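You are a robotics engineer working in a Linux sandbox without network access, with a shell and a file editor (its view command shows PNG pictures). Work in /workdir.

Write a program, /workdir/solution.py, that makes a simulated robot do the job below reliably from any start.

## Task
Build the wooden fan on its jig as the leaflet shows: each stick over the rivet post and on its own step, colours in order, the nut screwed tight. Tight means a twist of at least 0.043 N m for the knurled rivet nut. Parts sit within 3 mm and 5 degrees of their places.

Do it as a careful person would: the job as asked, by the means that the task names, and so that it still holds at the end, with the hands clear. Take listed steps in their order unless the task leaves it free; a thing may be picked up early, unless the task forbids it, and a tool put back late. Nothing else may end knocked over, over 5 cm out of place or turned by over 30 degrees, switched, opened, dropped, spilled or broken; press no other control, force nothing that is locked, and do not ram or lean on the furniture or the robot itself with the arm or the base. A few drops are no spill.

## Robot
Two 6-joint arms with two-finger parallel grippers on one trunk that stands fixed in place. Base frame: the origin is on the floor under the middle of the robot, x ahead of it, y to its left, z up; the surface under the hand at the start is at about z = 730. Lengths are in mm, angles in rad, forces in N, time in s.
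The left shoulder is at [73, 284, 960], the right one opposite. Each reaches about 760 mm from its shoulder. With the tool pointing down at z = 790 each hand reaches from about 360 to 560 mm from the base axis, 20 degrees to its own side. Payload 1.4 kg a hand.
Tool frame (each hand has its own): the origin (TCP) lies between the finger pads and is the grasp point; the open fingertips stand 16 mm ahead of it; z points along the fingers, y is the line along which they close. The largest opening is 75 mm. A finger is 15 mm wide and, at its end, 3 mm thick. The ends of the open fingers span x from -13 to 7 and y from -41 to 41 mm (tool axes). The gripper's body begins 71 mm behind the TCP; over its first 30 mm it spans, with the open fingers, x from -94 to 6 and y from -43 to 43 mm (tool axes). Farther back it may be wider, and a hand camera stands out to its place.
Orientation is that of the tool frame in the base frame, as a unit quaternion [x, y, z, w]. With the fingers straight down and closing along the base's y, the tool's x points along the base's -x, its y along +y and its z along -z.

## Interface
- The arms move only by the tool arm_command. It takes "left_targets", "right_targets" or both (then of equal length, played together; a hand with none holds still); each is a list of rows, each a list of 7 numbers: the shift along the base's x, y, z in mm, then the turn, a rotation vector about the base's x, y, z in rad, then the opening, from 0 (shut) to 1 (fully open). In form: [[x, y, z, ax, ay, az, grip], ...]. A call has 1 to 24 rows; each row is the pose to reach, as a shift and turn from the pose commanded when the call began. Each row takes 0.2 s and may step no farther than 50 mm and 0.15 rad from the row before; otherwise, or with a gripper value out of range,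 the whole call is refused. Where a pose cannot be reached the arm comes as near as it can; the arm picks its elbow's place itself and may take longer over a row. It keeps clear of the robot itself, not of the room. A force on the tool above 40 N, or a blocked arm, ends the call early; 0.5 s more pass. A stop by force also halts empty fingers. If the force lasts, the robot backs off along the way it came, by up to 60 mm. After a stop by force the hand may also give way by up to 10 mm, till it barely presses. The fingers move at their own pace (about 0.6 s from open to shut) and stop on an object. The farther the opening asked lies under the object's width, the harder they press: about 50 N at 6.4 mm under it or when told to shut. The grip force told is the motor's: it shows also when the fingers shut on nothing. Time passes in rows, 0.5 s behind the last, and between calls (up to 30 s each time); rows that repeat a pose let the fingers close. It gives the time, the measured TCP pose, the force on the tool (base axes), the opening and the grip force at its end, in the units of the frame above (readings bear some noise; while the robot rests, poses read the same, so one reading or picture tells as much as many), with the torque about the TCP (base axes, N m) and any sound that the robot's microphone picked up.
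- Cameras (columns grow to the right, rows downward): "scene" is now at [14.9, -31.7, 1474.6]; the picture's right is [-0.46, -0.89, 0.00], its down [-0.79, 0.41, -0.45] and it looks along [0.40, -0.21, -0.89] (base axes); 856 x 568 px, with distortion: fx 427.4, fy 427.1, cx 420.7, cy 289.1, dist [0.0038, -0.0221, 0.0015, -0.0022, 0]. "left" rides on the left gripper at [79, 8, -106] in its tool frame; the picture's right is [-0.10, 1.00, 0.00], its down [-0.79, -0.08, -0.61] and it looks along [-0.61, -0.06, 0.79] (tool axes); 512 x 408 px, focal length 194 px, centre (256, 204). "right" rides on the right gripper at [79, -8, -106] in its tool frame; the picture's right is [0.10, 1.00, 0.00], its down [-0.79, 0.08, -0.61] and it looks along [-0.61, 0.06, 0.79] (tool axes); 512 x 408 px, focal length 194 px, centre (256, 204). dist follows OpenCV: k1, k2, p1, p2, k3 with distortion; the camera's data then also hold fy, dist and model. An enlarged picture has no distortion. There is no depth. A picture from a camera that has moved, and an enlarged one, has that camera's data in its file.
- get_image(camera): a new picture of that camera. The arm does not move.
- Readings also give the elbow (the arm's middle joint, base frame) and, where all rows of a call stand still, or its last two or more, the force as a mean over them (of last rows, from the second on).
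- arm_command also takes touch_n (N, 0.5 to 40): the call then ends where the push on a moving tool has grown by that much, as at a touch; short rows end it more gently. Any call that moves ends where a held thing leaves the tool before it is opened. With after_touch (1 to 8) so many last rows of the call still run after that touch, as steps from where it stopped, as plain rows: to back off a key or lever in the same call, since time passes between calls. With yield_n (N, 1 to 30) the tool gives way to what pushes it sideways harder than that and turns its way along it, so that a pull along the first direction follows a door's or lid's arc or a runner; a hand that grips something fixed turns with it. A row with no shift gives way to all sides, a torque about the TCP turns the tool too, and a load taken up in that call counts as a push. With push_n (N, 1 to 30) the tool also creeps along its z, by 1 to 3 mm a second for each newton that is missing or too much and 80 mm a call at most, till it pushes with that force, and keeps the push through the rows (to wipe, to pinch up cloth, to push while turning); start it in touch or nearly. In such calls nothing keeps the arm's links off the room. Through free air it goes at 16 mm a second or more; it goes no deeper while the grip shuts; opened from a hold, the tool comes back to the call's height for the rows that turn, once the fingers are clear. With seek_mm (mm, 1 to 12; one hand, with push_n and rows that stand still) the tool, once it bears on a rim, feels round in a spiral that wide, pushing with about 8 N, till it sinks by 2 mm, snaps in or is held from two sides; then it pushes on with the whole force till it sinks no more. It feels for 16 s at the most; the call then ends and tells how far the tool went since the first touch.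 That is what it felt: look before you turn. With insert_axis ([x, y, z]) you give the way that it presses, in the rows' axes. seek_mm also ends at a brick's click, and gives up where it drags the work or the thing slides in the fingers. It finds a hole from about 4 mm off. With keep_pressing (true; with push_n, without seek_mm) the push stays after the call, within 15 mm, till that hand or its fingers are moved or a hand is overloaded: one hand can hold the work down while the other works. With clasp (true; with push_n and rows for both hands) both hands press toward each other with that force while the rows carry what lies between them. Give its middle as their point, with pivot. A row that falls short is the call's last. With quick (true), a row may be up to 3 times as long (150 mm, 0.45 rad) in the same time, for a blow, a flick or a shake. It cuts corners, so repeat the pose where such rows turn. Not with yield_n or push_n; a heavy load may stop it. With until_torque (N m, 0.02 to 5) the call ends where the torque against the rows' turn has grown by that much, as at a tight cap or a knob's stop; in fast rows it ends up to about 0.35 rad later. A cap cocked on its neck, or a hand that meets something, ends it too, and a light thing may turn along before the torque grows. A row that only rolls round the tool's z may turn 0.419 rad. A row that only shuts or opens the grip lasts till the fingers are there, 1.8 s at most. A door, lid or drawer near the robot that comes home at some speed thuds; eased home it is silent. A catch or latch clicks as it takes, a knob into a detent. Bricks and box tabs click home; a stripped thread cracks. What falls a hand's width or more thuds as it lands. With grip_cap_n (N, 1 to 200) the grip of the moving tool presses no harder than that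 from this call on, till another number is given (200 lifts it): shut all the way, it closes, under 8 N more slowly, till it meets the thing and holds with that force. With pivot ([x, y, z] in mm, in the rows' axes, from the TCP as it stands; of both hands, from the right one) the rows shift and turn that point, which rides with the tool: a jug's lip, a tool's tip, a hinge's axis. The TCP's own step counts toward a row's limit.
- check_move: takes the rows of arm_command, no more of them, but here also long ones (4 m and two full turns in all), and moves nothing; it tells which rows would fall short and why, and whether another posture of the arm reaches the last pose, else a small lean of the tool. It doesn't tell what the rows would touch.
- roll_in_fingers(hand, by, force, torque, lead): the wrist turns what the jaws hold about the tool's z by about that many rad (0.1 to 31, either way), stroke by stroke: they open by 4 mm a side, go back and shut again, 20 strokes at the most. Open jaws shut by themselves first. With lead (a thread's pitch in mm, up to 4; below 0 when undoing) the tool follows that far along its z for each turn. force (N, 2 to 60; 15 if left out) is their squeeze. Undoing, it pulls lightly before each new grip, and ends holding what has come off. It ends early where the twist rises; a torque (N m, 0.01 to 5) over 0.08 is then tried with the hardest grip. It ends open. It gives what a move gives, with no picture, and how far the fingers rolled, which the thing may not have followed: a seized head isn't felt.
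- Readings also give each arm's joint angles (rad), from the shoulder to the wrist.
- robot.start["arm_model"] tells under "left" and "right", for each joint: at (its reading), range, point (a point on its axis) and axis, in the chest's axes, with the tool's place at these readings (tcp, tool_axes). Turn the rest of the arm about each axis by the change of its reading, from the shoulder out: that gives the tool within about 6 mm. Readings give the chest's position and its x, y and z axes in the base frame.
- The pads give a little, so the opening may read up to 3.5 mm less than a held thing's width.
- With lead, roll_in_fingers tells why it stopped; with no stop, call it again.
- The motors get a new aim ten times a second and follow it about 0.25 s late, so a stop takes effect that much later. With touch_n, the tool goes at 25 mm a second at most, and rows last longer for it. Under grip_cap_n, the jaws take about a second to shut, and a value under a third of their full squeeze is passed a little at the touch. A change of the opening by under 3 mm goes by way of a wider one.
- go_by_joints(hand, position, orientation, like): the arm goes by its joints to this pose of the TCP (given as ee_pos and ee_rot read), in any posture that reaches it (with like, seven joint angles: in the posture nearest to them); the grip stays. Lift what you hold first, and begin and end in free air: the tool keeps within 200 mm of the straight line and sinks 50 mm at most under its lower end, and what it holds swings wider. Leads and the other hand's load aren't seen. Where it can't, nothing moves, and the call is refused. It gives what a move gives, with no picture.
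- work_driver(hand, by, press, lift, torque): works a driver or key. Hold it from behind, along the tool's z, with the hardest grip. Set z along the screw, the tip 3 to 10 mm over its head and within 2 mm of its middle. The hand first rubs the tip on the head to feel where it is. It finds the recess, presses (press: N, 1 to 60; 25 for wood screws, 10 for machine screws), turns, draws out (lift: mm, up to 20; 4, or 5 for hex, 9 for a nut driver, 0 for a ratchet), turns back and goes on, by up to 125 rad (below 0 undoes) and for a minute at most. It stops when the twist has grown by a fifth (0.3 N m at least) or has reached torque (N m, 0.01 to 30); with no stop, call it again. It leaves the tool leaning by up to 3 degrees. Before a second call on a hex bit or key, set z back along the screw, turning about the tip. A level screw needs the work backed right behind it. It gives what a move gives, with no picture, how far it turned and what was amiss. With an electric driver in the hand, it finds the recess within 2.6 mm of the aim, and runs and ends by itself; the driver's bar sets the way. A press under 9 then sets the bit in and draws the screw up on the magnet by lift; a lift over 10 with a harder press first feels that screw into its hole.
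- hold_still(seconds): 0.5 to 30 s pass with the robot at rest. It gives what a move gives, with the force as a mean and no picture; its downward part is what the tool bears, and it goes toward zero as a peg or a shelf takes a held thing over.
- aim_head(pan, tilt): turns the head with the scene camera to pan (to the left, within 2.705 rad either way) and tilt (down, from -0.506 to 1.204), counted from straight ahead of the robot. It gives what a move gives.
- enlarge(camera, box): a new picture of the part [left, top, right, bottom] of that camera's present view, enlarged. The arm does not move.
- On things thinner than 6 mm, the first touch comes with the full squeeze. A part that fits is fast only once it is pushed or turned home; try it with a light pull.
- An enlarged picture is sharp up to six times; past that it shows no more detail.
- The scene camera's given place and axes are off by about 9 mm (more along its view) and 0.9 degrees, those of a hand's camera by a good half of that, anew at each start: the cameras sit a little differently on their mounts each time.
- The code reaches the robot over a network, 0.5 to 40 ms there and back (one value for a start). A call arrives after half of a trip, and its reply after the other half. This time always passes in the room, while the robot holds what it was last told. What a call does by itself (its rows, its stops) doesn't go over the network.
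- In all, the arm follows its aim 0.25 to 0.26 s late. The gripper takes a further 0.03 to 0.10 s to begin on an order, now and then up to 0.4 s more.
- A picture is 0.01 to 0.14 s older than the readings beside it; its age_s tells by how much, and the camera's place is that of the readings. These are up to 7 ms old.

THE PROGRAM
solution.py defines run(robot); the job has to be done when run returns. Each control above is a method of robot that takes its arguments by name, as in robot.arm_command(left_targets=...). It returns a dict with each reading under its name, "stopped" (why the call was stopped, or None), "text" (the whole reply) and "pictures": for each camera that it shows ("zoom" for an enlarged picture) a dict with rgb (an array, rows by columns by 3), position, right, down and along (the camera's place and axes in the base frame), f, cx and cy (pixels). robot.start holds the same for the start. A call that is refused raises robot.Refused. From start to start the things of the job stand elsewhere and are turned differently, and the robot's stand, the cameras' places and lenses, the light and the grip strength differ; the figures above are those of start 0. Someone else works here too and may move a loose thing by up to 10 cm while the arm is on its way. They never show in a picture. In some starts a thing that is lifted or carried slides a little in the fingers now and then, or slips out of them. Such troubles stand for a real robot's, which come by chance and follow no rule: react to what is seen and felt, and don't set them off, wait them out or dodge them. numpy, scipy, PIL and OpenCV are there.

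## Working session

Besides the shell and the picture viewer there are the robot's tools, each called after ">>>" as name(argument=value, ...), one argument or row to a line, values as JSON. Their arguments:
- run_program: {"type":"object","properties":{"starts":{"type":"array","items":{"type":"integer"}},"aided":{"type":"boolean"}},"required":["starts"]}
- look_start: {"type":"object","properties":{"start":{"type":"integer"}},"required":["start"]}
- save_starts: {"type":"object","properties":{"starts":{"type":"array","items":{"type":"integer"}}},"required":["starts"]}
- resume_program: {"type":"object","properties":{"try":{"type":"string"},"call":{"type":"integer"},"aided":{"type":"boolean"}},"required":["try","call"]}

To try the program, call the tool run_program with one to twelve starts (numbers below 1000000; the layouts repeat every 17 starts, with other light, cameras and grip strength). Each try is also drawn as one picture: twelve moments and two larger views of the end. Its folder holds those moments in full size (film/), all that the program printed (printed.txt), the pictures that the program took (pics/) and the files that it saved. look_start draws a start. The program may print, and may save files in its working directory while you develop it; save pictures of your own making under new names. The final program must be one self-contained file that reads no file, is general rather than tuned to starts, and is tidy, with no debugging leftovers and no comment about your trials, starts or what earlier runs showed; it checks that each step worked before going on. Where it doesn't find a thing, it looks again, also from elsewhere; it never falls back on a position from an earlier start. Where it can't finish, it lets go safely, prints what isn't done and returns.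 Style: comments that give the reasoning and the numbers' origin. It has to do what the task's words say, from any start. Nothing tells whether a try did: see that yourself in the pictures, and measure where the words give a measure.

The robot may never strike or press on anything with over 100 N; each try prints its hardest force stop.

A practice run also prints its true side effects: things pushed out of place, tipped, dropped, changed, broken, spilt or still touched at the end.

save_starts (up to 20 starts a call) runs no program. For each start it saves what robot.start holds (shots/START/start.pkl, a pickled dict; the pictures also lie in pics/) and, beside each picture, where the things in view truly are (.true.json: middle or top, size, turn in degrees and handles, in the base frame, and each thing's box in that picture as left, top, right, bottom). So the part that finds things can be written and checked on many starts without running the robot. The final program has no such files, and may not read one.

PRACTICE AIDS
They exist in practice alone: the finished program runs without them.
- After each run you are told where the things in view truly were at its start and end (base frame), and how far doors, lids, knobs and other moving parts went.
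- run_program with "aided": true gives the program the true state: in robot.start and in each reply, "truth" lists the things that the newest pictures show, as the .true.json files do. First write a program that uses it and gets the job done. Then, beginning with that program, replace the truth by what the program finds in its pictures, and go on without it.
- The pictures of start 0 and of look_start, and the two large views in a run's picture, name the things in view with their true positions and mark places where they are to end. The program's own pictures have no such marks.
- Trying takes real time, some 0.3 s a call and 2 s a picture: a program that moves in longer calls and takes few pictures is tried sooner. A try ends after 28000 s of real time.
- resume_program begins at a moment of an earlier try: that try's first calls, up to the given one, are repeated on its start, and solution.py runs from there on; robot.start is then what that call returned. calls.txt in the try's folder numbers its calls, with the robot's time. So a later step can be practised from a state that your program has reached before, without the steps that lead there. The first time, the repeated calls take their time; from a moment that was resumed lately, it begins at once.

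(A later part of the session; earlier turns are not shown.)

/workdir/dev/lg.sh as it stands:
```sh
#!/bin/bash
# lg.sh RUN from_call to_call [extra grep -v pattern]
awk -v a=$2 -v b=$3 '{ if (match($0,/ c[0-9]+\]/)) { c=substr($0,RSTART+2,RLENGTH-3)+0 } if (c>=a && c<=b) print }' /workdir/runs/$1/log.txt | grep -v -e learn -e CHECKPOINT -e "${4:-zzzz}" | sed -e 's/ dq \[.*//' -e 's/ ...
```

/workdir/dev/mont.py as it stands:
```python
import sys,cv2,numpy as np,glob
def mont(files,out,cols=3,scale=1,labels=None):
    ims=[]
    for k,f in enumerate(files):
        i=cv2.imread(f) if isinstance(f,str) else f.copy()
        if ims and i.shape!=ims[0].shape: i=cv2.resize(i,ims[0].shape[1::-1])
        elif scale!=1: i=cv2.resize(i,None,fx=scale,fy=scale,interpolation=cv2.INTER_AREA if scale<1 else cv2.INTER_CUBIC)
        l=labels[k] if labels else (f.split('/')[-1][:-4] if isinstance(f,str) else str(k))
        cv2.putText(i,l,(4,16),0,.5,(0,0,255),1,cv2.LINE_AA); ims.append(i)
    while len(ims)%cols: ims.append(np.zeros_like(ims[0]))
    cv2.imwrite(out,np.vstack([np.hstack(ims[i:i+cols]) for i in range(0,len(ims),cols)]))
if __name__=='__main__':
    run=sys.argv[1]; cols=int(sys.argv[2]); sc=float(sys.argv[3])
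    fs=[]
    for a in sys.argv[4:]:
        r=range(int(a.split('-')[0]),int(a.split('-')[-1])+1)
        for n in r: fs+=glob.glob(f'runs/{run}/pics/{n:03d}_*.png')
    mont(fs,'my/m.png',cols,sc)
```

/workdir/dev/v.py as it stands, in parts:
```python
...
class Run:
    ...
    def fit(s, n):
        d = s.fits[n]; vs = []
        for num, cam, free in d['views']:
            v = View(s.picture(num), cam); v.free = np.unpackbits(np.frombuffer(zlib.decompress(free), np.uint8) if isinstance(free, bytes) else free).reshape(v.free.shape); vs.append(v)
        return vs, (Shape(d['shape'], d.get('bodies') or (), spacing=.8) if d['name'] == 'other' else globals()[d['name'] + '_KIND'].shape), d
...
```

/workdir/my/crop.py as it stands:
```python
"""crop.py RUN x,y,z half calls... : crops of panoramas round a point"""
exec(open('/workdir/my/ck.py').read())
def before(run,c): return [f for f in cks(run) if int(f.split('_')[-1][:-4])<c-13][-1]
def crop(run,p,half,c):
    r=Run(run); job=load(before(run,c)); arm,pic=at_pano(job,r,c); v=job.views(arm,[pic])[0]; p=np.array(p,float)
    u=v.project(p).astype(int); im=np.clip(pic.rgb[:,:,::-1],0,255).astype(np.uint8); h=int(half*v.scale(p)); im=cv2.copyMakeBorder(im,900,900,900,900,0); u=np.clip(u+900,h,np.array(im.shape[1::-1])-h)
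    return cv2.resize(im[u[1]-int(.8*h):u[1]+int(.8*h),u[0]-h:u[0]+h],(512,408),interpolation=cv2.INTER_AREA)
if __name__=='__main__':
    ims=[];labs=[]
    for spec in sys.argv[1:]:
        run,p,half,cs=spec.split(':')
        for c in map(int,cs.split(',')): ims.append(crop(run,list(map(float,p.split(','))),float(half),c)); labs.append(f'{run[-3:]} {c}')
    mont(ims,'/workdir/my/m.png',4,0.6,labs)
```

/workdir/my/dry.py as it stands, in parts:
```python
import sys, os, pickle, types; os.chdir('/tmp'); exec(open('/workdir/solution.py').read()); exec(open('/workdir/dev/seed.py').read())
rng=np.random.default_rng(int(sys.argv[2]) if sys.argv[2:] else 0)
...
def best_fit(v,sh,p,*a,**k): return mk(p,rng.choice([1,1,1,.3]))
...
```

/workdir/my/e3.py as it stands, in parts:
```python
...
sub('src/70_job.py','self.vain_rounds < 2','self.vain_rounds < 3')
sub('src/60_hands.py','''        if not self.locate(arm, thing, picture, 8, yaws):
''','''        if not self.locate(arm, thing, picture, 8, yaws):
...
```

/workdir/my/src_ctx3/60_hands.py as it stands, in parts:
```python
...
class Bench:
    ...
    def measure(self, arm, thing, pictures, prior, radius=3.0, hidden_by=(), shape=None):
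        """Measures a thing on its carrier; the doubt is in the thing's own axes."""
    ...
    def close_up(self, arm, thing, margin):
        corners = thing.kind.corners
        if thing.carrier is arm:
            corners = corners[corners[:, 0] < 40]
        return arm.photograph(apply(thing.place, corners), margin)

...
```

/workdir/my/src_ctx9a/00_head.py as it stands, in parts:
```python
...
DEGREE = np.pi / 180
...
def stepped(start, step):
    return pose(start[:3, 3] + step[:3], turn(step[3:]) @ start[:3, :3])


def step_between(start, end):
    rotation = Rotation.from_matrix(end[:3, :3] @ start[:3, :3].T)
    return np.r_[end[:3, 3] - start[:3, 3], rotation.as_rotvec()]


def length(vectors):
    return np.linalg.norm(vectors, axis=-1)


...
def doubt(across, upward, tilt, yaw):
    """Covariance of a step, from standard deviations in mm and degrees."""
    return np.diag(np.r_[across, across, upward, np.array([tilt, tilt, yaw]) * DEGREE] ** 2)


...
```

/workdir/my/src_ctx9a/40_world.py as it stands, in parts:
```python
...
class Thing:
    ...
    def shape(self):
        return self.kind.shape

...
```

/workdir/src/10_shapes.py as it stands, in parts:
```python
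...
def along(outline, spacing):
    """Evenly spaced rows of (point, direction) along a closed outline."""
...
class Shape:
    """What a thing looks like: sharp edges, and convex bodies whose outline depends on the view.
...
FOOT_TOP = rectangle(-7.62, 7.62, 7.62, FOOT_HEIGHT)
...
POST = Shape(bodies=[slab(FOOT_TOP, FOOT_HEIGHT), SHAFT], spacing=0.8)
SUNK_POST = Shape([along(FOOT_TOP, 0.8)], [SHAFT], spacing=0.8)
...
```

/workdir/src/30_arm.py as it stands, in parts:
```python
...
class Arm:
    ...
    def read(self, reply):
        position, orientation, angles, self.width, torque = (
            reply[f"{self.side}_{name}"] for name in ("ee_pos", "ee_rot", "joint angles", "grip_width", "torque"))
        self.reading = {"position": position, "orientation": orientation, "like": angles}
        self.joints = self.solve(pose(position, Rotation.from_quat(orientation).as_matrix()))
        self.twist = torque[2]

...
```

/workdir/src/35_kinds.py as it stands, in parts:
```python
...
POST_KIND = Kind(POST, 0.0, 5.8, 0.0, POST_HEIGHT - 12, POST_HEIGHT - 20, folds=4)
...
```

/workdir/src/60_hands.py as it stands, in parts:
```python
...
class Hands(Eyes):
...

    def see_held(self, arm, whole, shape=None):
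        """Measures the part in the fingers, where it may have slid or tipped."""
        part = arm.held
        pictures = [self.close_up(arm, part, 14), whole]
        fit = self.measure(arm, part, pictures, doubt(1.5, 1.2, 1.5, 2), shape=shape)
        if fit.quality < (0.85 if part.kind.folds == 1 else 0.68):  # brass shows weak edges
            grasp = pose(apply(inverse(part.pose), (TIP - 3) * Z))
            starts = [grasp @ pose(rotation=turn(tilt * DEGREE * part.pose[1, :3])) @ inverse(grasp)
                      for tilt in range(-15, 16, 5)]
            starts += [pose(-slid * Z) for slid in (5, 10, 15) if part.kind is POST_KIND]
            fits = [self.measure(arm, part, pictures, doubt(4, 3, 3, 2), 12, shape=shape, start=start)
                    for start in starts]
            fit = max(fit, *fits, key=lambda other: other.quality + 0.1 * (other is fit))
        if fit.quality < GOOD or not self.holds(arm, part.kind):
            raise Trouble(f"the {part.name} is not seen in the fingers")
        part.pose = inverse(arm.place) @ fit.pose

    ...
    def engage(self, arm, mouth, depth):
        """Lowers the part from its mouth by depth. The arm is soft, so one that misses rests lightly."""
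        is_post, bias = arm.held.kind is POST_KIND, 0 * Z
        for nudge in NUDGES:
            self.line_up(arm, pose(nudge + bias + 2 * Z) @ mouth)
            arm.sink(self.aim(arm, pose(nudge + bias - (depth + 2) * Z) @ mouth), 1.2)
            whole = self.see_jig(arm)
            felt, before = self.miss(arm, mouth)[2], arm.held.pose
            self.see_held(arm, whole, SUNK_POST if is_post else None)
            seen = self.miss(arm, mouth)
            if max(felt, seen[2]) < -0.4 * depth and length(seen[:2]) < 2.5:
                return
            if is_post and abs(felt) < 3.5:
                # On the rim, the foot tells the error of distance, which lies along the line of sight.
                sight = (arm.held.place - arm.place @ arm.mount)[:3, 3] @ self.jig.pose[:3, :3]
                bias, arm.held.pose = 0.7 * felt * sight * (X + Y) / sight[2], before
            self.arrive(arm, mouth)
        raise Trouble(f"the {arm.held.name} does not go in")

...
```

View /workdir/my/m.png

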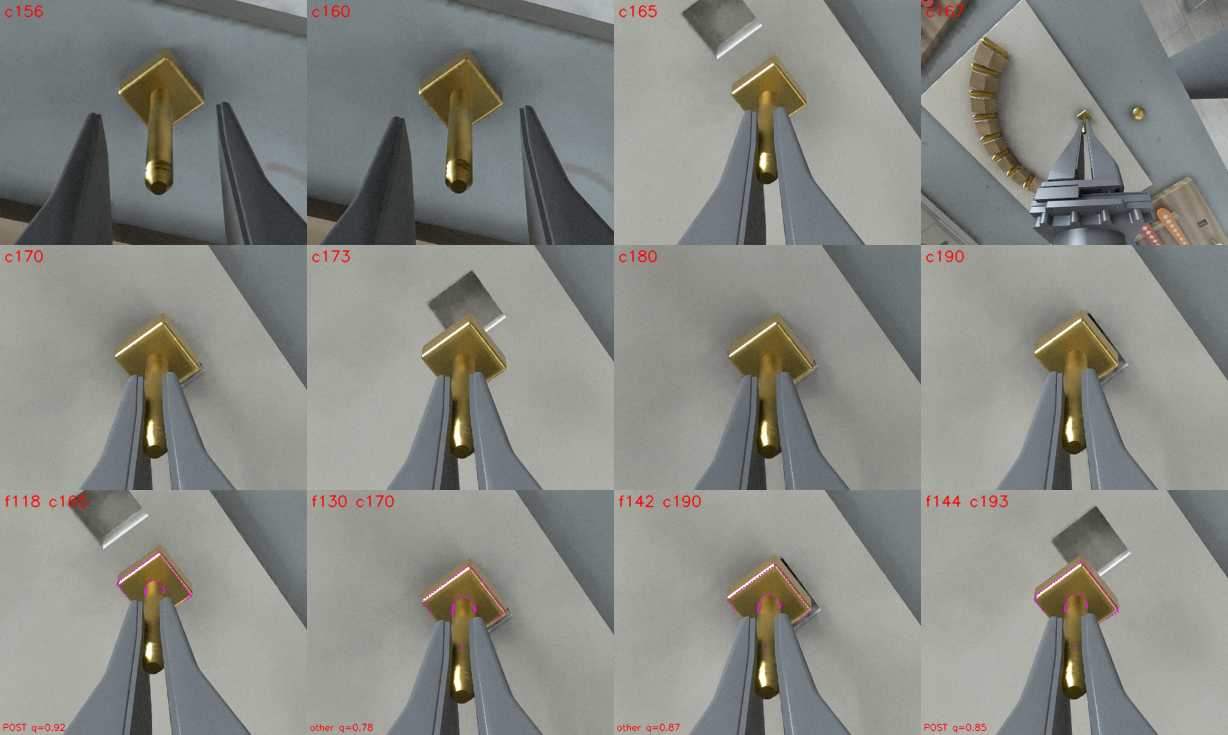

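```bash
cd /workdir; cat > my/h1.py <<'EOF'
exec(open('/workdir/my/ck.py').read())
BOTH=Shape([along(FOOT_TOP,0.8)],POST.bodies,spacing=.8)
for d in sorted(glob.glob('/workdir/runs/03[0-5]_*')):
    if not os.path.exists(d+'/fits.pkl'): continue
    try: r=Run(os.path.basename(d))
    except Exception as e: continue
    for n,f in enumerate(r.fits):
        if f['name']=='POST' and f['radius']==3.0 and len(f['views'])==2:
            try: vs,sh,_=r.fit(n)
            except Exception as e: print(d,n,'err'); break
            out=''
            for s in (POST,SUNK_POST,BOTH):
                x=best_fit(vs,s,f['place'],f['prior'],3.0); out+=f" | {x.quality:.2f} {length(x.step[:3]):.1f}mm {length(x.step[3:5])/DEGREE:.1f}d"
            wide=[g for g in r.fits[n+1:n+11] if g['name']=='POST' and g['radius']==12]
            if wide:
                g=max(wide,key=lambda g:g['q']); s=step_between(f['place'],stepped(g['place'],g['step'])); out+=f" || wide {g['q']:.2f} {length(s[:3]):.1f}mm {length(s[3:5])/DEGREE:.1f}d"
            print(os.path.basename(d),n,out,flush=True); break
EOF
python3 my/h1.py
```

```text
032_start136 153  | 0.91 0.7mm 0.4d | 0.90 1.1mm 0.3d | 0.89 0.5mm 0.3d
032_start137 198  | 0.80 0.7mm 0.4d | 0.74 0.5mm 1.2d | 0.72 1.3mm 1.9d
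032_start138 110  | 0.79 1.3mm 1.1d | 0.76 1.2mm 0.5d | 0.80 1.7mm 1.2d
032_start139 182  | 0.97 2.0mm 0.4d | 0.97 1.8mm 0.1d | 0.92 2.1mm 0.7d
032_start140 107  | 0.83 0.4mm 1.1d | 0.71 2.0mm 0.9d | 0.83 1.0mm 2.5d
032_start141 81  | 0.92 0.2mm 1.0d | 0.69 0.6mm 1.7d | 0.77 0.7mm 1.2d
032_start142 72  | 0.74 1.2mm 1.1d | 0.72 0.4mm 1.1d | 0.77 0.6mm 1.9d
032_start143 100  | 0.80 0.6mm 0.4d | 0.75 0.8mm 1.2d | 0.82 1.3mm 0.7d
032_start144 142  | 0.97 0.5mm 0.2d | 0.92 0.5mm 1.5d | 0.93 0.4mm 1.0d
032_start145 108  | 0.87 0.5mm 0.4d | 0.83 0.1mm 0.6d | 0.85 0.8mm 0.9d
032_start147 201  | 0.68 0.7mm 0.8d | 0.77 2.7mm 0.3d | 0.69 0.5mm 0.3d
032_start149 127  | 0.81 0.5mm 1.4d | 0.81 1.2mm 0.9d | 0.80 1.6mm 0.5d
033_start153 138  | 0.75 0.7mm 0.6d | 0.70 2.2mm 1.1d | 0.73 0.5mm 2.4d
033_start159 73  | 0.69 3.2mm 2.3d | 0.76 0.5mm 1.2d | 0.69 0.6mm 2.4d
033_start160 106  | 0.95 1.2mm 1.2d | 0.94 1.2mm 2.0d | 0.93 0.5mm 1.5d
033_start162 113  | 0.83 0.3mm 0.4d | 0.83 0.4mm 1.2d | 0.80 0.4mm 0.9d
033_start163 89  | 0.92 0.5mm 0.5d | 0.89 0.5mm 0.6d | 0.88 0.9mm 0.8d
033_start164 203  | 0.91 0.2mm 0.7d | 0.77 0.5mm 0.9d | 0.85 0.6mm 1.7d
033_start165 102  | 0.89 0.6mm 0.5d | 0.77 0.4mm 1.0d | 0.83 0.4mm 1.0d
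033_start166 129  | 0.89 1.0mm 0.5d | 0.84 1.2mm 0.9d | 0.83 0.9mm 0.5d
033_start168 119  | 0.94 0.4mm 1.3d | 0.90 0.9mm 1.6d | 0.93 0.5mm 1.3d
033_start169 98  | 0.88 0.1mm 0.3d | 0.83 1.0mm 2.1d | 0.77 0.1mm 1.3d
034_start175 113  | 0.94 0.6mm 0.9d | 0.88 1.2mm 0.2d | 0.90 0.6mm 0.8d
035_start187 326  | 0.85 0.7mm 0.5d | 0.87 1.9mm 1.6d | 0.82 1.3mm 1.6d
035_start188 153  | 0.80 1.1mm 3.1d | 0.81 0.5mm 0.7d | 0.82 1.1mm 2.6d
035_start190 115  | 0.99 3.0mm 0.8d | 0.72 1.3mm 0.5d | 0.89 2.8mm 0.8d
035_start191 83  | 0.84 0.2mm 0.6d | 0.84 0.6mm 1.3d | 0.76 0.3mm 0.8d
035_start192 80  | 0.94 0.4mm 1.6d | 0.72 0.3mm 1.6d | 0.82 0.5mm 0.3d
035_start193 83  | 0.69 1.5mm 1.3d | 0.69 0.7mm 0.4d | 0.70 1.4mm 3.6d
035_start194 408  | 0.85 1.4mm 1.1d | 0.81 0.3mm 1.0d | 0.85 1.3mm 1.6d
035_start196 104  | 0.74 2.9mm 3.3d | 0.85 0.7mm 0.6d | 0.74 2.3mm 3.7d
035_start197 101  | 0.84 1.6mm 0.5d | 0.80 1.9mm 1.2d | 0.78 2.0mm 0.6d
035_start199 117  | 0.63 3.1mm 3.9d | 0.93 1.6mm 0.7d | 0.76 0.7mm 1.3d || wide 0.92 4.9mm 17.0d
035_start200 110  | 0.87 1.3mm 1.0d | 0.80 1.0mm 1.9d | 0.81 1.7mm 1.2d
035_start202 123  | 0.72 0.6mm 0.6d | 0.82 1.6mm 1.7d | 0.73 1.0mm 0.7d
```

```bash
cd /workdir; python3 - <<'EOF'
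import sys; sys.path.insert(0,'/workdir/dev'); from ed import *
sub('src/60_hands.py','''    def see_held(self, arm, whole, shape=None):
        """Measures the part in the fingers, where it may have slid or tipped."""
        part = arm.held
        pictures = [self.close_up(arm, part, 14), whole]
        fit = self.measure(arm, part, pictures, doubt(1.5, 1.2, 1.5, 2), shape=shape)
''','''    def see_held(self, arm, whole, sunk=False):
        """Measures the part in the fingers, where it may have slid or tipped."""
        part = arm.held
        pictures = [self.close_up(arm, part, 14), whole]
        # The sides of the post's foot mirror the plate and often don't show against it.
        shapes = [SUNK_POST, POST][:2 - sunk] if part.kind is POST_KIND else [part.shape]
        fit = max((self.measure(arm, part, pictures, doubt(1.5, 1.2, 1.5, 2), shape=shape) for shape in shapes),
                  key=lambda each: each.quality)
''')
sub('src/60_hands.py','12, shape=shape, start=start)','12, shape=shapes[0], start=start)')
sub('src/60_hands.py','self.see_held(arm, whole, SUNK_POST if is_post else None)','self.see_held(arm, whole, sunk=True)')
EOF
grep -n "truth" runs/035_start199/log.txt | tail -1; python3 my/crop.py 035_start199:368,-121,760:45:240,254,287,320 035_start188:300,200,740:120:300 2>&1 | tail -1;  grep -h -e TEST -e RESULT -e TROUBLE -e "truth \[(" -e FORCED runs/035_start188/log.txt | tail -32 | cut -c1-190
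```

```text
2691:[ 465.8 c454]   truth []
IndexError: list index out of range
[ 151.2 c151] RESULT yellow ok 46
[ 151.2 c151] TEST guard
[ 168.8 c160] FORCED DROP at [ 424.61 -219.31  836.97]
[ 168.8 c160] TROUBLE dev drop
[ 176.2 c166]   truth [('fan guard', [457.0, -283.0, 749.0], -56.0, 5), ('fan guard', [431.0, 225.0, 750.0], -90.0, 0)]
[ 209.3 c194] RESULT guard ok 43
[ 209.3 c194] TEST washer
[ 243.0 c210] FORCED DROP at [336.48 -46.95 838.68]
[ 243.0 c210] TROUBLE dev drop
[ 250.2 c216]   truth [('pearl was', [341.0, -7.0, 744.0], -24.0, 0), ('pearl was', [255.0, -415.0, 750.0], -99.0, 0)]
[ 273.8 c236] TROUBLE the washer is not where it was
[ 281.4 c241]   truth [('pearl was', [21.0, 188.0, 48.0], -114.0, 0), ('pearl was', [255.0, -415.0, 750.0], -99.0, 0)]
[ 287.1 c255]   truth [('pearl was', [21.0, 188.0, 48.0], -114.0, 0), ('pearl was', [255.0, -415.0, 750.0], -99.0, 0)]
[ 292.9 c269]   truth [('pearl was', [21.0, 188.0, 48.0], -114.0, 0), ('pearl was', [255.0, -415.0, 750.0], -99.0, 0)]
[ 299.2 c283]   truth [('pearl was', [21.0, 188.0, 48.0], -114.0, 0), ('pearl was', [255.0, -415.0, 750.0], -99.0, 0)]
[ 305.3 c297]   truth [('pearl was', [21.0, 188.0, 48.0], -114.0, 0), ('pearl was', [255.0, -415.0, 750.0], -99.0, 0)]
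[ 310.4 c311]   truth [('pearl was', [21.0, 188.0, 48.0], -114.0, 0), ('pearl was', [255.0, -415.0, 750.0], -99.0, 0)]
[ 320.3 c326]   truth [('pearl was', [21.0, 188.0, 48.0], -114.0, 0), ('pearl was', [255.0, -415.0, 750.0], -99.0, 0)]
[ 330.2 c341]   truth [('pearl was', [21.0, 188.0, 48.0], -114.0, 0), ('pearl was', [255.0, -415.0, 750.0], -99.0, 0)]
[ 335.4 c355]   truth [('pearl was', [21.0, 188.0, 48.0], -114.0, 0), ('pearl was', [255.0, -415.0, 750.0], -99.0, 0)]
[ 345.6 c370]   truth [('pearl was', [21.0, 188.0, 48.0], -114.0, 0), ('pearl was', [255.0, -415.0, 750.0], -99.0, 0)]
[ 353.2 c384]   truth [('pearl was', [21.0, 188.0, 48.0], -114.0, 0), ('pearl was', [255.0, -415.0, 750.0], -99.0, 0)]
[ 359.9 c398]   truth [('pearl was', [21.0, 188.0, 48.0], -114.0, 0), ('pearl was', [255.0, -415.0, 750.0], -99.0, 0)]
[ 369.6 c413]   truth [('pearl was', [21.0, 188.0, 48.0], -114.0, 0), ('pearl was', [255.0, -415.0, 750.0], -99.0, 0)]
[ 377.3 c427]   truth [('pearl was', [21.0, 188.0, 48.0], -114.0, 0), ('pearl was', [255.0, -415.0, 750.0], -99.0, 0)]
[ 387.2 c442]   truth [('pearl was', [21.0, 188.0, 48.0], -114.0, 0), ('pearl was', [255.0, -415.0, 750.0], -99.0, 0)]
[ 393.0 c456]   truth [('pearl was', [21.0, 188.0, 48.0], -114.0, 0), ('pearl was', [255.0, -415.0, 750.0], -99.0, 0)]
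[ 398.3 c470]   truth [('pearl was', [21.0, 188.0, 48.0], -114.0, 0), ('pearl was', [255.0, -415.0, 750.0], -99.0, 0)]
[ 403.9 c484]   truth [('pearl was', [21.0, 188.0, 48.0], -114.0, 0), ('pearl was', [255.0, -415.0, 750.0], -99.0, 0)]
[ 410.9 c498]   truth [('pearl was', [21.0, 188.0, 48.0], -114.0, 0), ('pearl was', [255.0, -415.0, 750.0], -99.0, 0)]
[ 417.8 c512]   truth [('pearl was', [21.0, 188.0, 48.0], -114.0, 0), ('pearl was', [255.0, -415.0, 750.0], -99.0, 0)]
[ 417.8 c524] TROUBLE not found: washer
```

```bash
cd /workdir; dev/lg.sh 035_start188 228 238 "truth" | cut -c1-160; sed -n 229,238p runs/035_start188/calls.txt | cut -c1-200; python3 dev/v.py 035_start188 4 0.6 c229-236; cp my/m.png my/m1.png; python3 my/crop.py 035_start199:368,-121,760:45:240,254,287,320;  python3 - <<'EOF'
import cv2,numpy as np
a=cv2.imread('/workdir/my/m1.png'); b=cv2.imread('/workdir/my/m.png')
w=max(a.shape[1],b.shape[1]); f=lambda i:cv2.copyMakeBorder(i,0,0,0,w-i.shape[1],0)
cv2.imwrite('/workdir/my/m.png',np.vstack([f(a),f(b)]))
EOF
```

```text
[c228] fit228 STICK q=0.99 n=227 r=4 [-0.78 -0.91 1.6 0.1 -0.42 0.03]
[c228] fit229 STICK q=0.98 n=226 r=4 [-0.39 -6.38 0.76 -6.21 -1.26 -2.91]
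[c228] fit230 STICK q=0.99 n=227 r=4 [-0.35 -0.28 0.64 0.13 -0.44 0.05]
[c228] fit231 STICK q=0.99 n=227 r=4 [ 2.64 11.73 -5.78 6.59 -0.06 2.91]
[c228] fit232 STICK q=0.99 n=227 r=4 [ 3.58 22.24 -6.47 13.16 -0.2 5.56]
[c228] fit233 STICK q=0.96 n=275 r=4 [-1.07 -1.37 2.08 -0.02 -0.25 -0.17]
[c228] fit234 STICK q=0.90 n=269 r=4 [-0.78 -5.51 1.65 -5.05 -1.63 -3.47]
[c228] fit235 STICK q=0.96 n=275 r=4 [-0.44 -0.72 1.06 -0.01 -0.28 -0.16]
[c228] fit236 STICK q=0.87 n=279 r=4 [ 3.92 9.85 -6.01 4.92 1.11 2.72]
[c228] fit237 STICK q=0.78 n=283 r=4 [ 3.87 15.94 -4.56 9.19 2.5 4.43]
[c228] fit238 STICK q=0.98 n=283 r=4 [-0.74 -0.72 0.66 -0.13 -0. -0.12]
[c228] fit239 STICK q=0.84 n=283 r=4 [ 16.55 5.71 -16.27 -9.18 -3.16 -10.31]
[c228] fit240 STICK q=0.84 n=283 r=4 [-1.92 -2.47 1.96 -2.02 -2.04 -2.3 ]
[c228] fit241 STICK q=0.97 n=283 r=4 [-0.73 -0.69 0.65 -0.13 -0.04 -0.11]
[c228] fit242 STICK q=0.89 n=283 r=4 [ 6.75 10.64 -7.29 4.78 0.71 4.34]
[c228] fit243 WASHER q=0.35 n=96 r=14 [15.01 -3.68 -5.58 1.29 0.7 7.59]
[c228] fit244 WASHER q=0.50 n=96 r=14 [-7.49 12.12 0.7 -1.15 -5.51 2.81]
[c228] fit245 WASHER q=0.86 n=96 r=14 [ 0.96 -0.24 0.36 -0.77 1.15 10.71]
[c228] fit246 WASHER q=0.38 n=96 r=14 [-1.78 5.87 6.72 0.35 -0.25 -9.14]
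[c228] fit247 WASHER q=0.38 n=96 r=14 [ 2.89 2.58 2.56 -1.56 -0.22 2.3 ]
[c228] fit248 WASHER q=0.27 n=96 r=14 [ 0.5 5.84 4.48 -1.34 0.19 0.58]
[c228] fit249 WASHER q=0.54 n=65 r=14 [-8.07 9.71 -7.42 7.09 2.14 11.3 ]
[c228] fit250 WASHER q=0.51 n=96 r=14 [ 4.66 6.62 2.31 -4.37 0.29 3.48]
[c228] fit251 WASHER q=0.54 n=96 r=14 [ -1.94 -14.54 5.42 -7.48 -0.41 -9.54]
[c228] fit252 WASHER q=0.29 n=96 r=14 [-2.03 5.41 5.11 -1.38 1.61 6.17]
[c228] fit253 WASHER q=0.61 n=96 r=14 [ 1.67 11.53 -9.67 2.04 -0.99 8.41]
[c228] fit254 WASHER q=0.58 n=96 r=14 [ 3.73 13.46 -3.41 2.31 2.22 4.65]
[c228] fit255 WASHER q=0.43 n=96 r=14 [-16.61 16.14 15.19 -3.15 -2.55 -4.06]
[c228] fit256 WASHER q=0.40 n=96 r=14 [ 0.73 7.26 -4.28 -1.06 -0.84 -3.43]
[c228] fit257 WASHER q=0.51 n=96 r=14 [-4.52 18.35 6.6 3.92 2.49 -4.77]
[c228] fit258 WASHER q=0.50 n=96 r=14 [3.01 4.75 0.53 5.88 2.08 2.01]
[c228] fit259 WASHER q=0.50 n=96 r=14 [-7.79 15.06 -1.8 -5.31 2.1 -3.05]
[c228] fit260 WASHER q=0.62 n=96 r=14 [-5.18 10.16 13.06 -0.99 7.07 12.5 ]
[c228] fit261 WASHER q=0.44 n=96 r=14 [ 2.2 5.54 2.96 3.6 -4.38 18.82]
[c228] fit262 WASHER q=0.36 n=96 r=14 [-1.2 7.57 2.89 -5.13 0.72 0.97]
[c228] fit263 WASHER q=0.56 n=96 r=14 [ 14.98 9.64 -4.41 -2.07 1.24 -19.97]
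[c228] SEARCHED left [379.52 14.61 920.14] missing [] [('washer', [253, -414, 750], 1), ('nut', [180, -464, 744], -9), ('washer', [346, -5, 740], 11)]
[c228] PLAN 15 13.4 washer [345.76 -5.43 740.16] right [ 0. 0. -45.] [0. 0. 3.8] 45 True
[c229] pick right washer 
[c231] fit264 WASHER q=0.96 n=96 r=20 [-4.44 2.75 5.5 0.42 -0.99 0.76]
[c232] settle miss(read) [-0.62 -1.04 -0.29 0.08 0.13 0.14]
[c233] fit265 WASHER q=0.94 n=96 r=7 [-0.35 -0.16 -0.19 1.51 0.12 -0.35]
[c234] sink miss(read) [-0.27 -0.44 4.84 -0.57 0.49 0.3 ] F [2.6, -0.6, 8.7]
[c235] CALL arm_command {'grip_cap_n': 200} right joints allow a turn about the tool's z of: [0.698, -3.491] | heard: thud
[c235] fingers 0 -> 0.0 43.8
[c236] fingers 24.0 -> 24.0 0.0
[c236] TROUBLE the washer is not where it was
[c236] withdraw
[c237] fingers 32.0 -> 31.9 0.0
229 260.8 s arm_command
230 266.0 s arm_command
231 266.0 s enlarge
232 269.7 s arm_command
233 269.7 s enlarge
234 271.5 s arm_command
235 272.7 s arm_command
236 273.8 s arm_command
237 275.0 s arm_command
238 278.3 s arm_command
```

View /workdir/my/m.png

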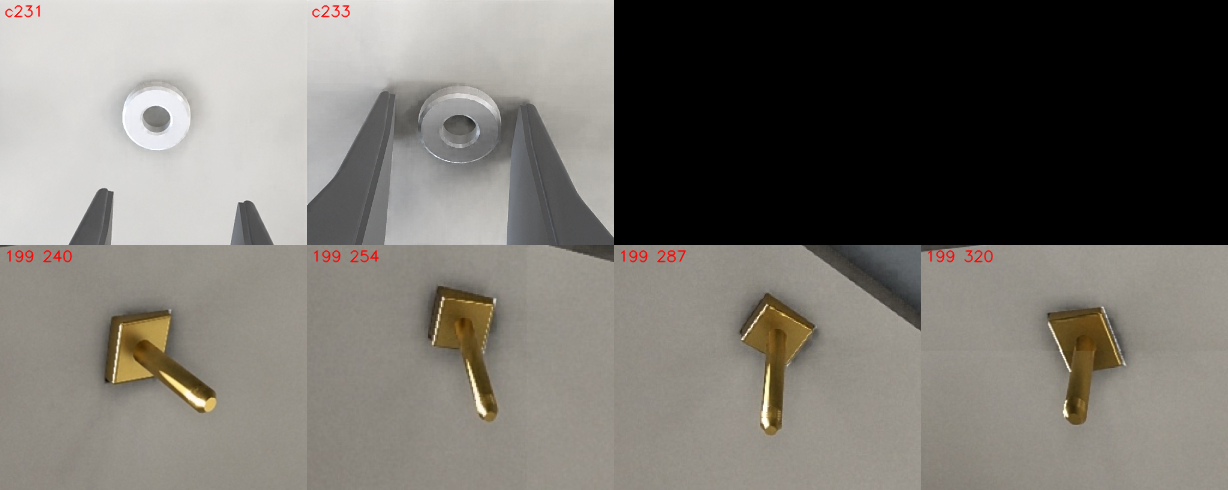

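```bash
cd /workdir; for s in 187 194 197; do echo == $s; grep -h -e TROUBLE -e "truth \[(" -e PLAN -e "drag" -e "settle miss" -e "make_up" -e "fingers 0" -e "sink miss" runs/035_start$s/log.txt | sed -e 's/ dq \[.*//' -e 's/  */ /g' | awk '/do not get down/ && !f {f=NR} {a[NR]=$0} END {for(i=f-11;i<=f+14&&i<=NR;i++) print a[i]}' | cut -c1-170; done; for s in 192 196; do grep -e "truth \[(" -e SEARCHED runs/035_start$s/log.txt | tail -42 | head -6 | cut -c1-150; done
```

```text
== 187
[ 258.4 c217] fingers 0 -> 0.0 38.7
[ 264.8 c222] truth [('red fan s', [347.0, 74.0, 749.0], -90.0, 0), ('red fan s', [390.0, -390.0, 767.0], -61.0, 10)]
[ 264.8 c234] PLAN 16 21.7 red [ 353.69 -319.02 782.18] right [0. 0. 0.] [ 0. 0. 29.5] -56 True
[ 279.1 c238] make_up [ 0.58 -1.27 2.94] -> [ 0.59 -1.17 2.76]
[ 279.1 c238] settle miss(read) [ 0.59 -1.17 2.76 -0.14 -0.08 0.24]
[ 283.9 c241] make_up [ 1.49 -1.57 3.98] -> [ 1.56 -1.47 3.66]
[ 283.9 c241] settle miss(read) [ 1.56 -1.47 3.66 -0.27 -0.33 0.23]
[ 288.6 c244] make_up [ 1.12 -1. 4.47] -> [ 1.22 -1. 4.07]
[ 288.6 c244] settle miss(read) [ 1.22 -1. 4.07 -0.27 -0.04 0.13]
[ 293.3 c247] make_up [ 1.4 -0.97 4.81] -> [ 1.35 -1.15 4.23]
[ 293.3 c247] settle miss(read) [ 1.35 -1.15 4.23 -0.02 -0.47 0.19]
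[ 293.3 c248] TROUBLE the fingers do not get down to the red
[ 297.5 c251] PLAN 16 15.6 red [ 354.87 -318. 783.27] right [ 0. -8. 0.] [ 0. 0. 29.5] -56 True
[ 297.5 c251] drag right red 
[ 304.9 c254] settle miss(read) [-0.25 -0.39 -1.87 -0.23 -0.21 -0.11]
[ 306.9 c255] sink miss(read) [ 0.25 -0.18 4.14 -0.13 -0.28 0.03] F [0.0, -1.2, 6.5]
[ 309.0 c256] sink miss(read) [18.94 8.67 4.02 2.38 -3.38 -0.1 ] F [3.7, -0.5, 6.5]
[ 314.0 c259] truth [('red fan s', [347.0, 74.0, 749.0], -90.0, 0), ('red fan s', [389.0, -390.0, 767.0], -61.0, 10)]
[ 314.0 c271] PLAN 16 27.4 red [ 353.72 -317.89 782.08] right [ 0. -8. 0.] [ 0. 0. 29.5] -56 True
[ 325.2 c274] settle miss(read) [ 0.28 0.31 1.32 -0.15 0.03 0.18]
[ 329.9 c277] make_up [0.44 0.28 2.29] -> [0.42 0.19 2.07]
[ 329.9 c277] settle miss(read) [ 0.42 0.19 2.07 0.18 -0.02 0.32]
[ 334.6 c280] make_up [ 0.43 -0.73 2.61] -> [ 0.52 -0.54 2.4 ]
[ 334.6 c280] settle miss(read) [ 0.52 -0.54 2.4 0.19 -0.21 0.05]
[ 339.3 c283] make_up [-0.08 -0.67 3.05] -> [-0.01 -0.49 2.72]
[ 339.3 c283] settle miss(read) [-0.01 -0.49 2.72 -0.05 0.02 0.18]
== 194
[ 430.1 c345] fingers 0 -> 0.0 38.7
[ 435.7 c350] truth [('orange fa', [492.0, -171.0, 765.0], -30.0, 27), ('orange fa', [407.0, 281.0, 749.0], -92.0, 0)]
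[ 440.5 c364] truth [('orange fa', [492.0, -171.0, 765.0], -30.0, 27), ('orange fa', [407.0, 281.0, 749.0], -92.0, 0)]
[ 440.5 c376] PLAN 16 2.8 orange [ 425.96 -136.9 799.32] right [0. 0. 0.] [ 0. 0. 27.3] -44 True
[ 448.9 c379] settle miss(read) [-0.01 -1.48 0.51 -0.35 0.23 0.14]
[ 453.8 c382] make_up [ 0.52 -0.18 2.75] -> [ 0.42 -0.08 2.66]
[ 453.8 c382] settle miss(read) [ 0.42 -0.08 2.66 -0.1 -0.1 0.16]
[ 458.7 c385] make_up [-2.17 -1.14 2.66] -> [-4.13 -1.43 -0.52]
[ 458.7 c385] settle miss(read) [-4.13 -1.43 -0.52 -0.14 0.92 0.02]
[ 463.5 c388] make_up [ 0.63 -1.38 3.14] -> [ 0.53 -1.28 2.84]
[ 463.5 c388] settle miss(read) [ 0.53 -1.28 2.84 -0.03 -0.38 0.2 ]
[ 463.5 c389] TROUBLE the fingers do not get down to the orange
[ 467.8 c392] PLAN 16 8.3 orange [ 427.65 -134.18 796.89] right [ 0. -16. 0.] [ 0. 0. 27.3] -44 True
[ 467.8 c392] drag right orange 
[ 473.5 c395] settle miss(read) [ 0.37 -0.09 0.02 -0.22 -0.14 0.02]
[ 475.6 c396] sink miss(read) [ 0.44 0.42 1.71 -0.06 -0.09 0.13] F [-0.1, -0.4, 2.7]
[ 477.7 c397] sink miss(read) [ 6.82 16.13 0.55 3.86 -0.49 -0.39] F [5.9, 1.6, 3.5]
[ 482.7 c400] truth [('orange fa', [493.0, -171.0, 765.0], -28.0, 27), ('orange fa', [407.0, 281.0, 749.0], -92.0, 0)]
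[ 482.7 c412] PLAN 16 8.4 orange [ 426.07 -137.09 799.43] right [ 0. -16. 0.] [ 0. 0. 27.3] -44 True
[ 492.2 c415] settle miss(read) [ 0.29 0.05 0.04 -0.16 0.05 -0.16]
[ 495.9 c417] settle miss(read) [ 0.67 -0.26 0.16 -0.28 -0.08 0.22]
[ 497.7 c419] sink miss(read) [ 0.31 -0.05 5.12 -0.12 -0.08 0.04] F [-0.8, -1.6, 5.6]
[ 498.8 c420] fingers 0 -> 0.0 38.4
[ 499.9 c421] TROUBLE the orange is not where it was
[ 506.8 c426] truth [('orange fa', [484.0, -183.0, 763.0], -67.0, 21), ('orange fa', [407.0, 281.0, 749.0], -92.0, 0)]
== 197
[ 425.8 c385] settle miss(read) [-1.11 0.28 -0.84 -0.14 0.38 0.32]
[ 429.6 c387] settle miss(read) [ 0.54 -1.51 0.93 0.05 -0.05 -0.15]
[ 430.9 c389] fingers 0 -> 10.5 59.1
[ 437.7 c392] TROUBLE dev drop
[ 438.8 c393] fingers 0 -> 0.0 45.7
[ 444.7 c410] PLAN 15 52.4 red [402.49 48.76 734.58] right [ 0. -16. 0.] [0. 0. 9.7] 56 True
[ 465.0 c416] make_up [-4.07 -2.76 8.47] -> [-4.07 -2.76 8.07]
[ 465.0 c416] settle miss(read) [-4.07 -2.76 8.07 -0.63 0.84 0.39]
[ 468.9 c418] settle miss(read) [ 0.71 -0.3 10.15 -0.13 -0.15 0.13]
[ 472.4 c420] settle miss(read) [0.68 0.28 9.53 0.23 0.06 0.08]
[ 476.1 c422] settle miss(read) [-0.72 -0.1 9.86 0.15 0.04 -0.02]
[ 476.1 c423] TROUBLE the fingers do not get down to the red
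[ 481.4 c426] PLAN 15 57.2 red [401.85 49.74 733.49] right [ 0. -16. 0.] [0. 0. 9.7] 56 True
[ 489.7 c428] drag left red 
[ 496.9 c431] settle miss(read) [-0.5 0.6 1.2 0.01 0.04 -0.04]
[ 499.2 c432] sink miss(read) [-0.71 0.62 3.84 0.12 0.16 -0.04] F [-3.5, 1.9, 4.1]
[ 501.4 c433] sink miss(read) [ 1.38 -19.38 3.59 -3.27 -0.14 0.81] F [1.8, -4.2, 6.0]
[ 297.1 c271]   truth [('yellow fa', [606.0, 123.0, 743.0], -37.0, 180), ('yellow fa', [561.0, -303.0, 749.0], -92.0, 0)]
[ 297.1 c283] SEARCHED left [400.35 210.96 929.96] missing [] [('washer', [338, -349, 751], -2), ('nut', [359, -125, 740], 7), ('red*', [454, 408, 750
[ 357.2 c316]   truth [('fan guard', [519.0, -301.0, 750.0], -92.0, 0), ('fan guard', [512.0, 226.0, 739.0], 1.0, 90)]
[ 357.2 c328] SEARCHED left [399.92 211.31 929.23] missing ['guard'] [('washer', [339, -349, 751], -2), ('nut', [359, -124, 740], 7), ('red*', [456, 4
[ 361.7 c330]   truth [('fan guard', [519.0, -301.0, 750.0], -92.0, 0), ('fan guard', [512.0, 226.0, 739.0], 1.0, 90)]
[ 361.7 c342] SEARCHED left [380.08 311.83 931.24] missing ['guard'] [('washer', [339, -349, 751], -2), ('nut', [359, -124, 740], 7), ('red*', [455, 4
[ 315.9 c252]   truth [('pearl was', [355.0, 330.0, 750.0], -90.0, 0), ('pearl was', [351.0, -383.0, 742.0], -102.0, 0)]
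[ 315.9 c264] SEARCHED right [ 381.53 -314.79  930.68] missing [] [('nut', [653, -271, 739], -3), ('washer', [363, 331, 750], 13), ('washer', [353, -3
[ 397.3 c305]   truth [('red fan s', [463.0, 227.0, 751.0], -53.0, 0), ('red fan s', [472.0, -340.0, 749.0], -89.0, 0)]
[ 397.3 c317] SEARCHED left [400.18 213.33 929.87] missing ['red'] [('nut', [653, -271, 739], -3), ('washer', [363, 331, 750], 12), ('washer', [306, -
[ 401.6 c319]   truth [('red fan s', [463.0, 227.0, 751.0], -53.0, 0), ('red fan s', [472.0, -340.0, 749.0], -89.0, 0)]
[ 401.6 c331] SEARCHED left [381.25 297.8  931.17] missing ['red'] [('nut', [653, -271, 739], -3), ('washer', [363, 331, 750], 12), ('washer', [306, -
```

```bash
cd /workdir; python3 my/crop.py 035_start192:512,226,739:120:328,342 035_start196:463,227,751:120:317,331,345,359 035_start187:389,-390,767:120:234,271  035_start194:492,-171,765:120:376,412 035_start197:402,0,735:120:410; cp my/m.png my/m1.png;  python3 dev/v.py 035_start187 4 0.6 c239 c248 035_start194 c386 c418 035_start197 c412 c417 c423 c430; python3 - <<'EOF'
import cv2,numpy as np
a=cv2.imread('/workdir/my/m1.png'); b=cv2.imread('/workdir/my/m.png')
w=max(a.shape[1],b.shape[1]); f=lambda i:cv2.copyMakeBorder(i,0,0,0,w-i.shape[1],0)
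cv2.imwrite('/workdir/my/m.png',np.vstack([f(a),f(b)]))
EOF
```

```text
(no output)
```

View /workdir/my/m.png

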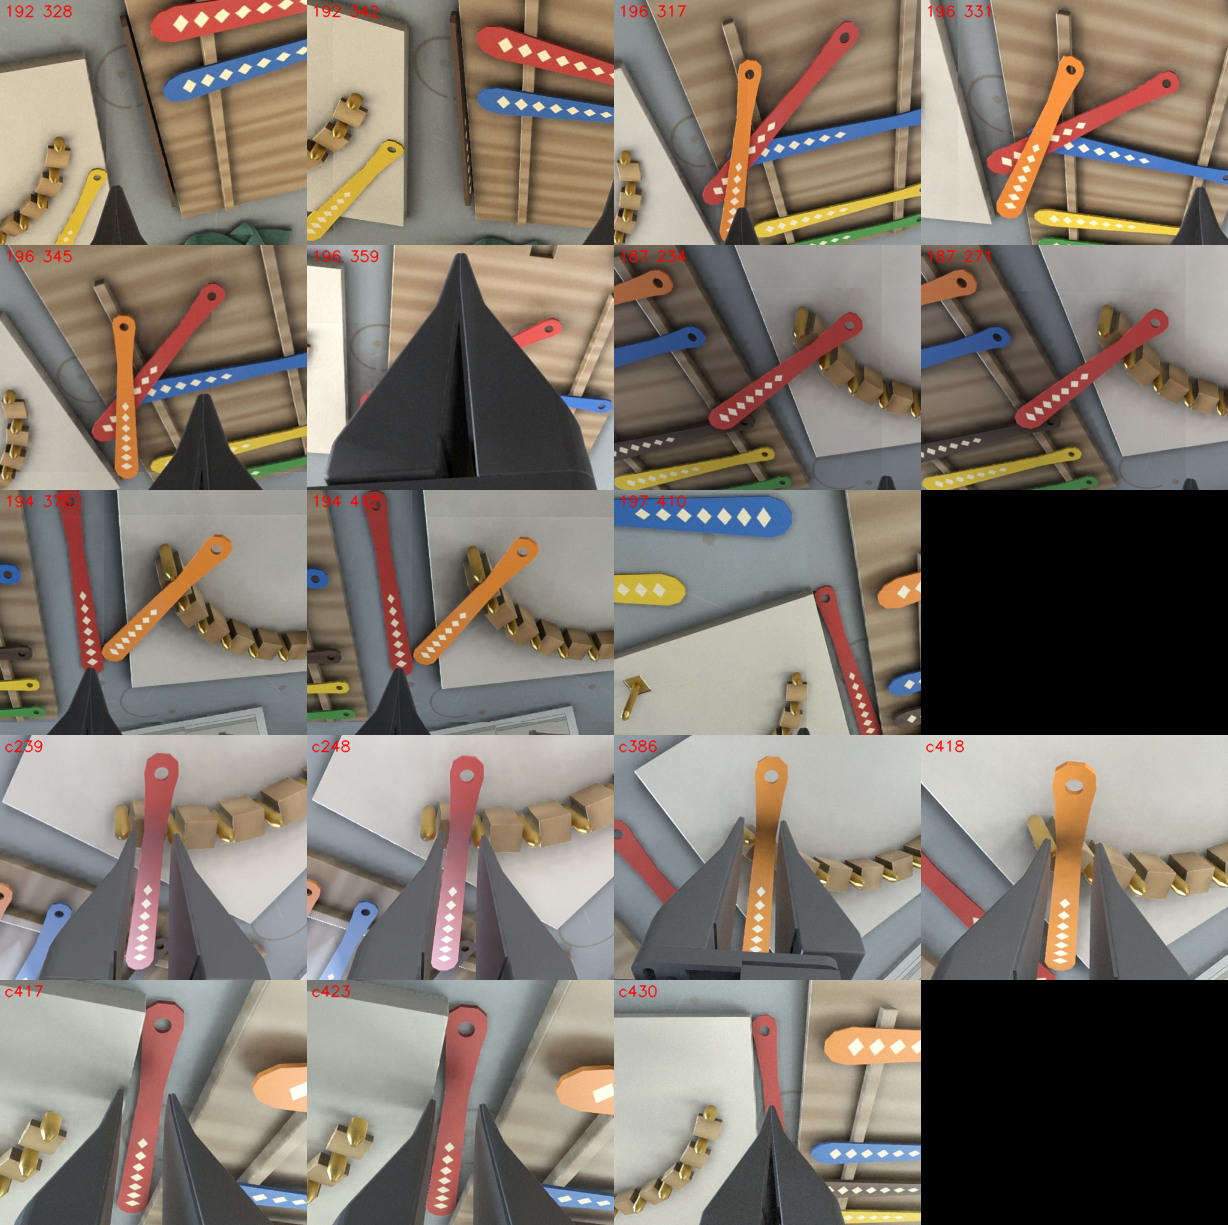

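```bash
cd /workdir; for f in runs/03[45]*/log.txt; do awk -v n=$f '/pick (left|right) washer/{p=1;s=""} /PLAN/{pl=$0} p&&/sink miss/{s=$0} p&&/fingers 0 ->/{ if(s!="") print substr(n,6,12), substr(pl,index(pl,"washer")+7,50), substr(s,index(s,"read")+6), substr($0,index($0,"->")); p=0}' $f; done | sed 's/  */ /g'
```

```text
034_start184 [413.08 23.33 739.53] left [ -0. -0. -105.] [0 [-0.03 -1.42 5.66 0.05 -0.02 0.16] F [0.1, -0.7, 7.4] -> 14.5 55.1
035_start187 [ 332.29 -513.57 746.36] right [ -0. -0. -135. [-0.05 -0.57 3.64 0.1 0.22 -0.17] F [-1.2, -1.0, 6.7] -> 15.0 50.4
035_start188 [345.76 -5.43 740.16] right [ 0. 0. -45.] [0. [-0.27 -0.44 4.84 -0.57 0.49 0.3 ] F [2.6, -0.6, 8.7] -> 0.0 43.8
035_start190 [334.53 354.95 735.14] left [ 0. -16. 0.] [ 0. [-1.35 -1.11 4.27 -0.3 0.69 0.16] F [-1.5, -0.9, 14.3] -> 13.2 55.1
035_start192 [462.78 166.57 738.88] left [ -1.05 -7.95 -14.98] [ 0.3 -0.33 4.88 -0.05 -0.28 -0.3 ] F [-0.8, 0.2, 5.6] -> 14.8 58.5
035_start194 [ 435.75 -263.92 742.24] right [ 0. -8. 0.] [ 0. [-0.47 -0.31 4.84 -0.11 0.12 -0.12] F [-1.4, 0.0, 6.4] -> 14.7 49.6
035_start196 [ 352.62 -385.88 736.1 ] right [-6.28 6.28 89.84 [-0.46 0.52 5.22 0.02 0.43 0.39] F [-1.7, 1.3, 10.2] -> 13.0 58.9
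035_start197 [ 364.8 -433.58 742.53] right [ 0. -8. 0.] [0. [0.84 0.29 4.04 0.05 0.22 0.12] F [-1.1, -0.3, 5.8] -> 14.1 59.0
035_start202 [ 390.58 -202.3 739.77] right [ 0. 0. 15.] [0. [ 0.08 -0.54 5.47 -0.1 -0.29 0.06] F [-1.9, -1.1, 5.6] -> 14.2 49.9
```

```bash
cd /workdir; grep -e OFFSET -e TEST -e "FORCED" -e "truth \[(" -e " post \[" runs/035_start193/log.txt | cut -c1-170 | head -32; python3 my/crop.py 035_start193:443,-40,760:60:$(grep SEARCHED runs/035_start193/log.txt | sed 's/.* c\([0-9]*\)\].*/\1/' | tail -12 | paste -sd,)
```

```text
[  22.2 c50]     learn post [325.5  466.15 731.77] -1.5 off [-0.01  0.16  0.05  1.08 -1.06 -0.26] left [-0.01 -0.02  0.14 -0.07  0.05 -0.02]
[  27.9 c64] PLAN 16 7.5 post [327.11 466.05 731.52] left [  8.38  14.51 -59.59] [-0. -0. -8.] 180 True
[  34.7 c66]     learn post [324.28 471.66 733.17] -1.3 off [ 0.13  0.14  0.11  1.31 -1.02 -0.48] left [ 0.34 -0.99 -0.32  0.18 -0.12  0.01]
[  38.1 c68]     learn post [323.98 470.68 732.09] -1.1 off [ 0.13  0.09 -0.05  1.64 -1.11 -0.51] left [ 0.72 -0.46  0.04 -0.31 -0.03 -0.11]
[  41.7 c70]     learn post [324.03 470.18 731.81] -1.0 off [ 0.13  0.1  -0.04  1.63 -1.16 -0.52] left [ 0.73 -0.24  0.09 -0.46 -0.05 -0.15]
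[  70.9 c91]   post [-0.02 -0.01] 1.0 24
[  70.9 c91] OFFSET post [-0.02 -0.01  0.   -0.   -0.    0.  ] -8.0
[  70.9 c91] TEST blue
[  99.1 c103] FORCED DROP at [ 441.16 -129.12  839.61]
[ 105.9 c109]   truth [('blue fan ', [489.0, 324.0, 749.0], -90.0, 0), ('blue fan ', [483.0, -165.0, 731.0], -22.0, 0)]
[ 141.9 c138] TEST red
[ 165.8 c149] FORCED DROP at [473.39 256.83 841.53]
[ 173.2 c155]   truth [('red fan s', [505.0, 238.0, 750.0], -53.0, 166), ('red fan s', [472.0, -301.0, 749.0], -93.0, 0)]
[ 179.4 c169]   truth [('red fan s', [505.0, 238.0, 750.0], -53.0, 166), ('red fan s', [472.0, -301.0, 749.0], -93.0, 0)]
[ 185.3 c183]   truth [('red fan s', [505.0, 238.0, 750.0], -53.0, 166), ('red fan s', [472.0, -301.0, 749.0], -93.0, 0)]
[ 221.5 c212] TEST guard
[ 256.9 c225] FORCED DROP at [408.28 -57.4  825.55]
[ 267.9 c232]   truth [('fan guard', [394.0, -54.0, 744.0], 122.0, 0), ('fan guard', [531.0, 324.0, 750.0], -90.0, 0)]
[ 273.3 c246]   truth [('fan guard', [394.0, -54.0, 744.0], 122.0, 0), ('fan guard', [531.0, 324.0, 750.0], -90.0, 0)]
[ 277.4 c260]   truth [('fan guard', [394.0, -54.0, 744.0], 122.0, 0), ('fan guard', [531.0, 324.0, 750.0], -90.0, 0)]
[ 308.0 c287] TEST green
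[ 353.2 c304] FORCED DROP at [450.75 -19.44 842.56]
[ 362.4 c310]   truth [('green fan', [464.0, -15.0, 743.0], 80.0, 0), ('green fan', [615.0, 324.0, 749.0], -90.0, 0)]
[ 407.0 c346] TEST orange
[ 435.9 c360] FORCED DROP at [ 389.21 -169.96  837.54]
[ 442.0 c366]   truth [('orange fa', [433.0, -177.0, 731.0], -3.0, 0), ('orange fa', [405.0, 324.0, 749.0], -90.0, 0)]
[ 476.6 c395] TEST yellow
[ 503.0 c407] FORCED DROP at [530.86 239.36 826.93]
[ 512.2 c413]   truth [('yellow fa', [546.0, 209.0, 743.0], -34.0, 8), ('yellow fa', [556.0, -305.0, 749.0], -93.0, 0)]
[ 517.4 c427]   truth [('yellow fa', [546.0, 209.0, 743.0], -34.0, 8), ('yellow fa', [556.0, -305.0, 749.0], -93.0, 0)]
```

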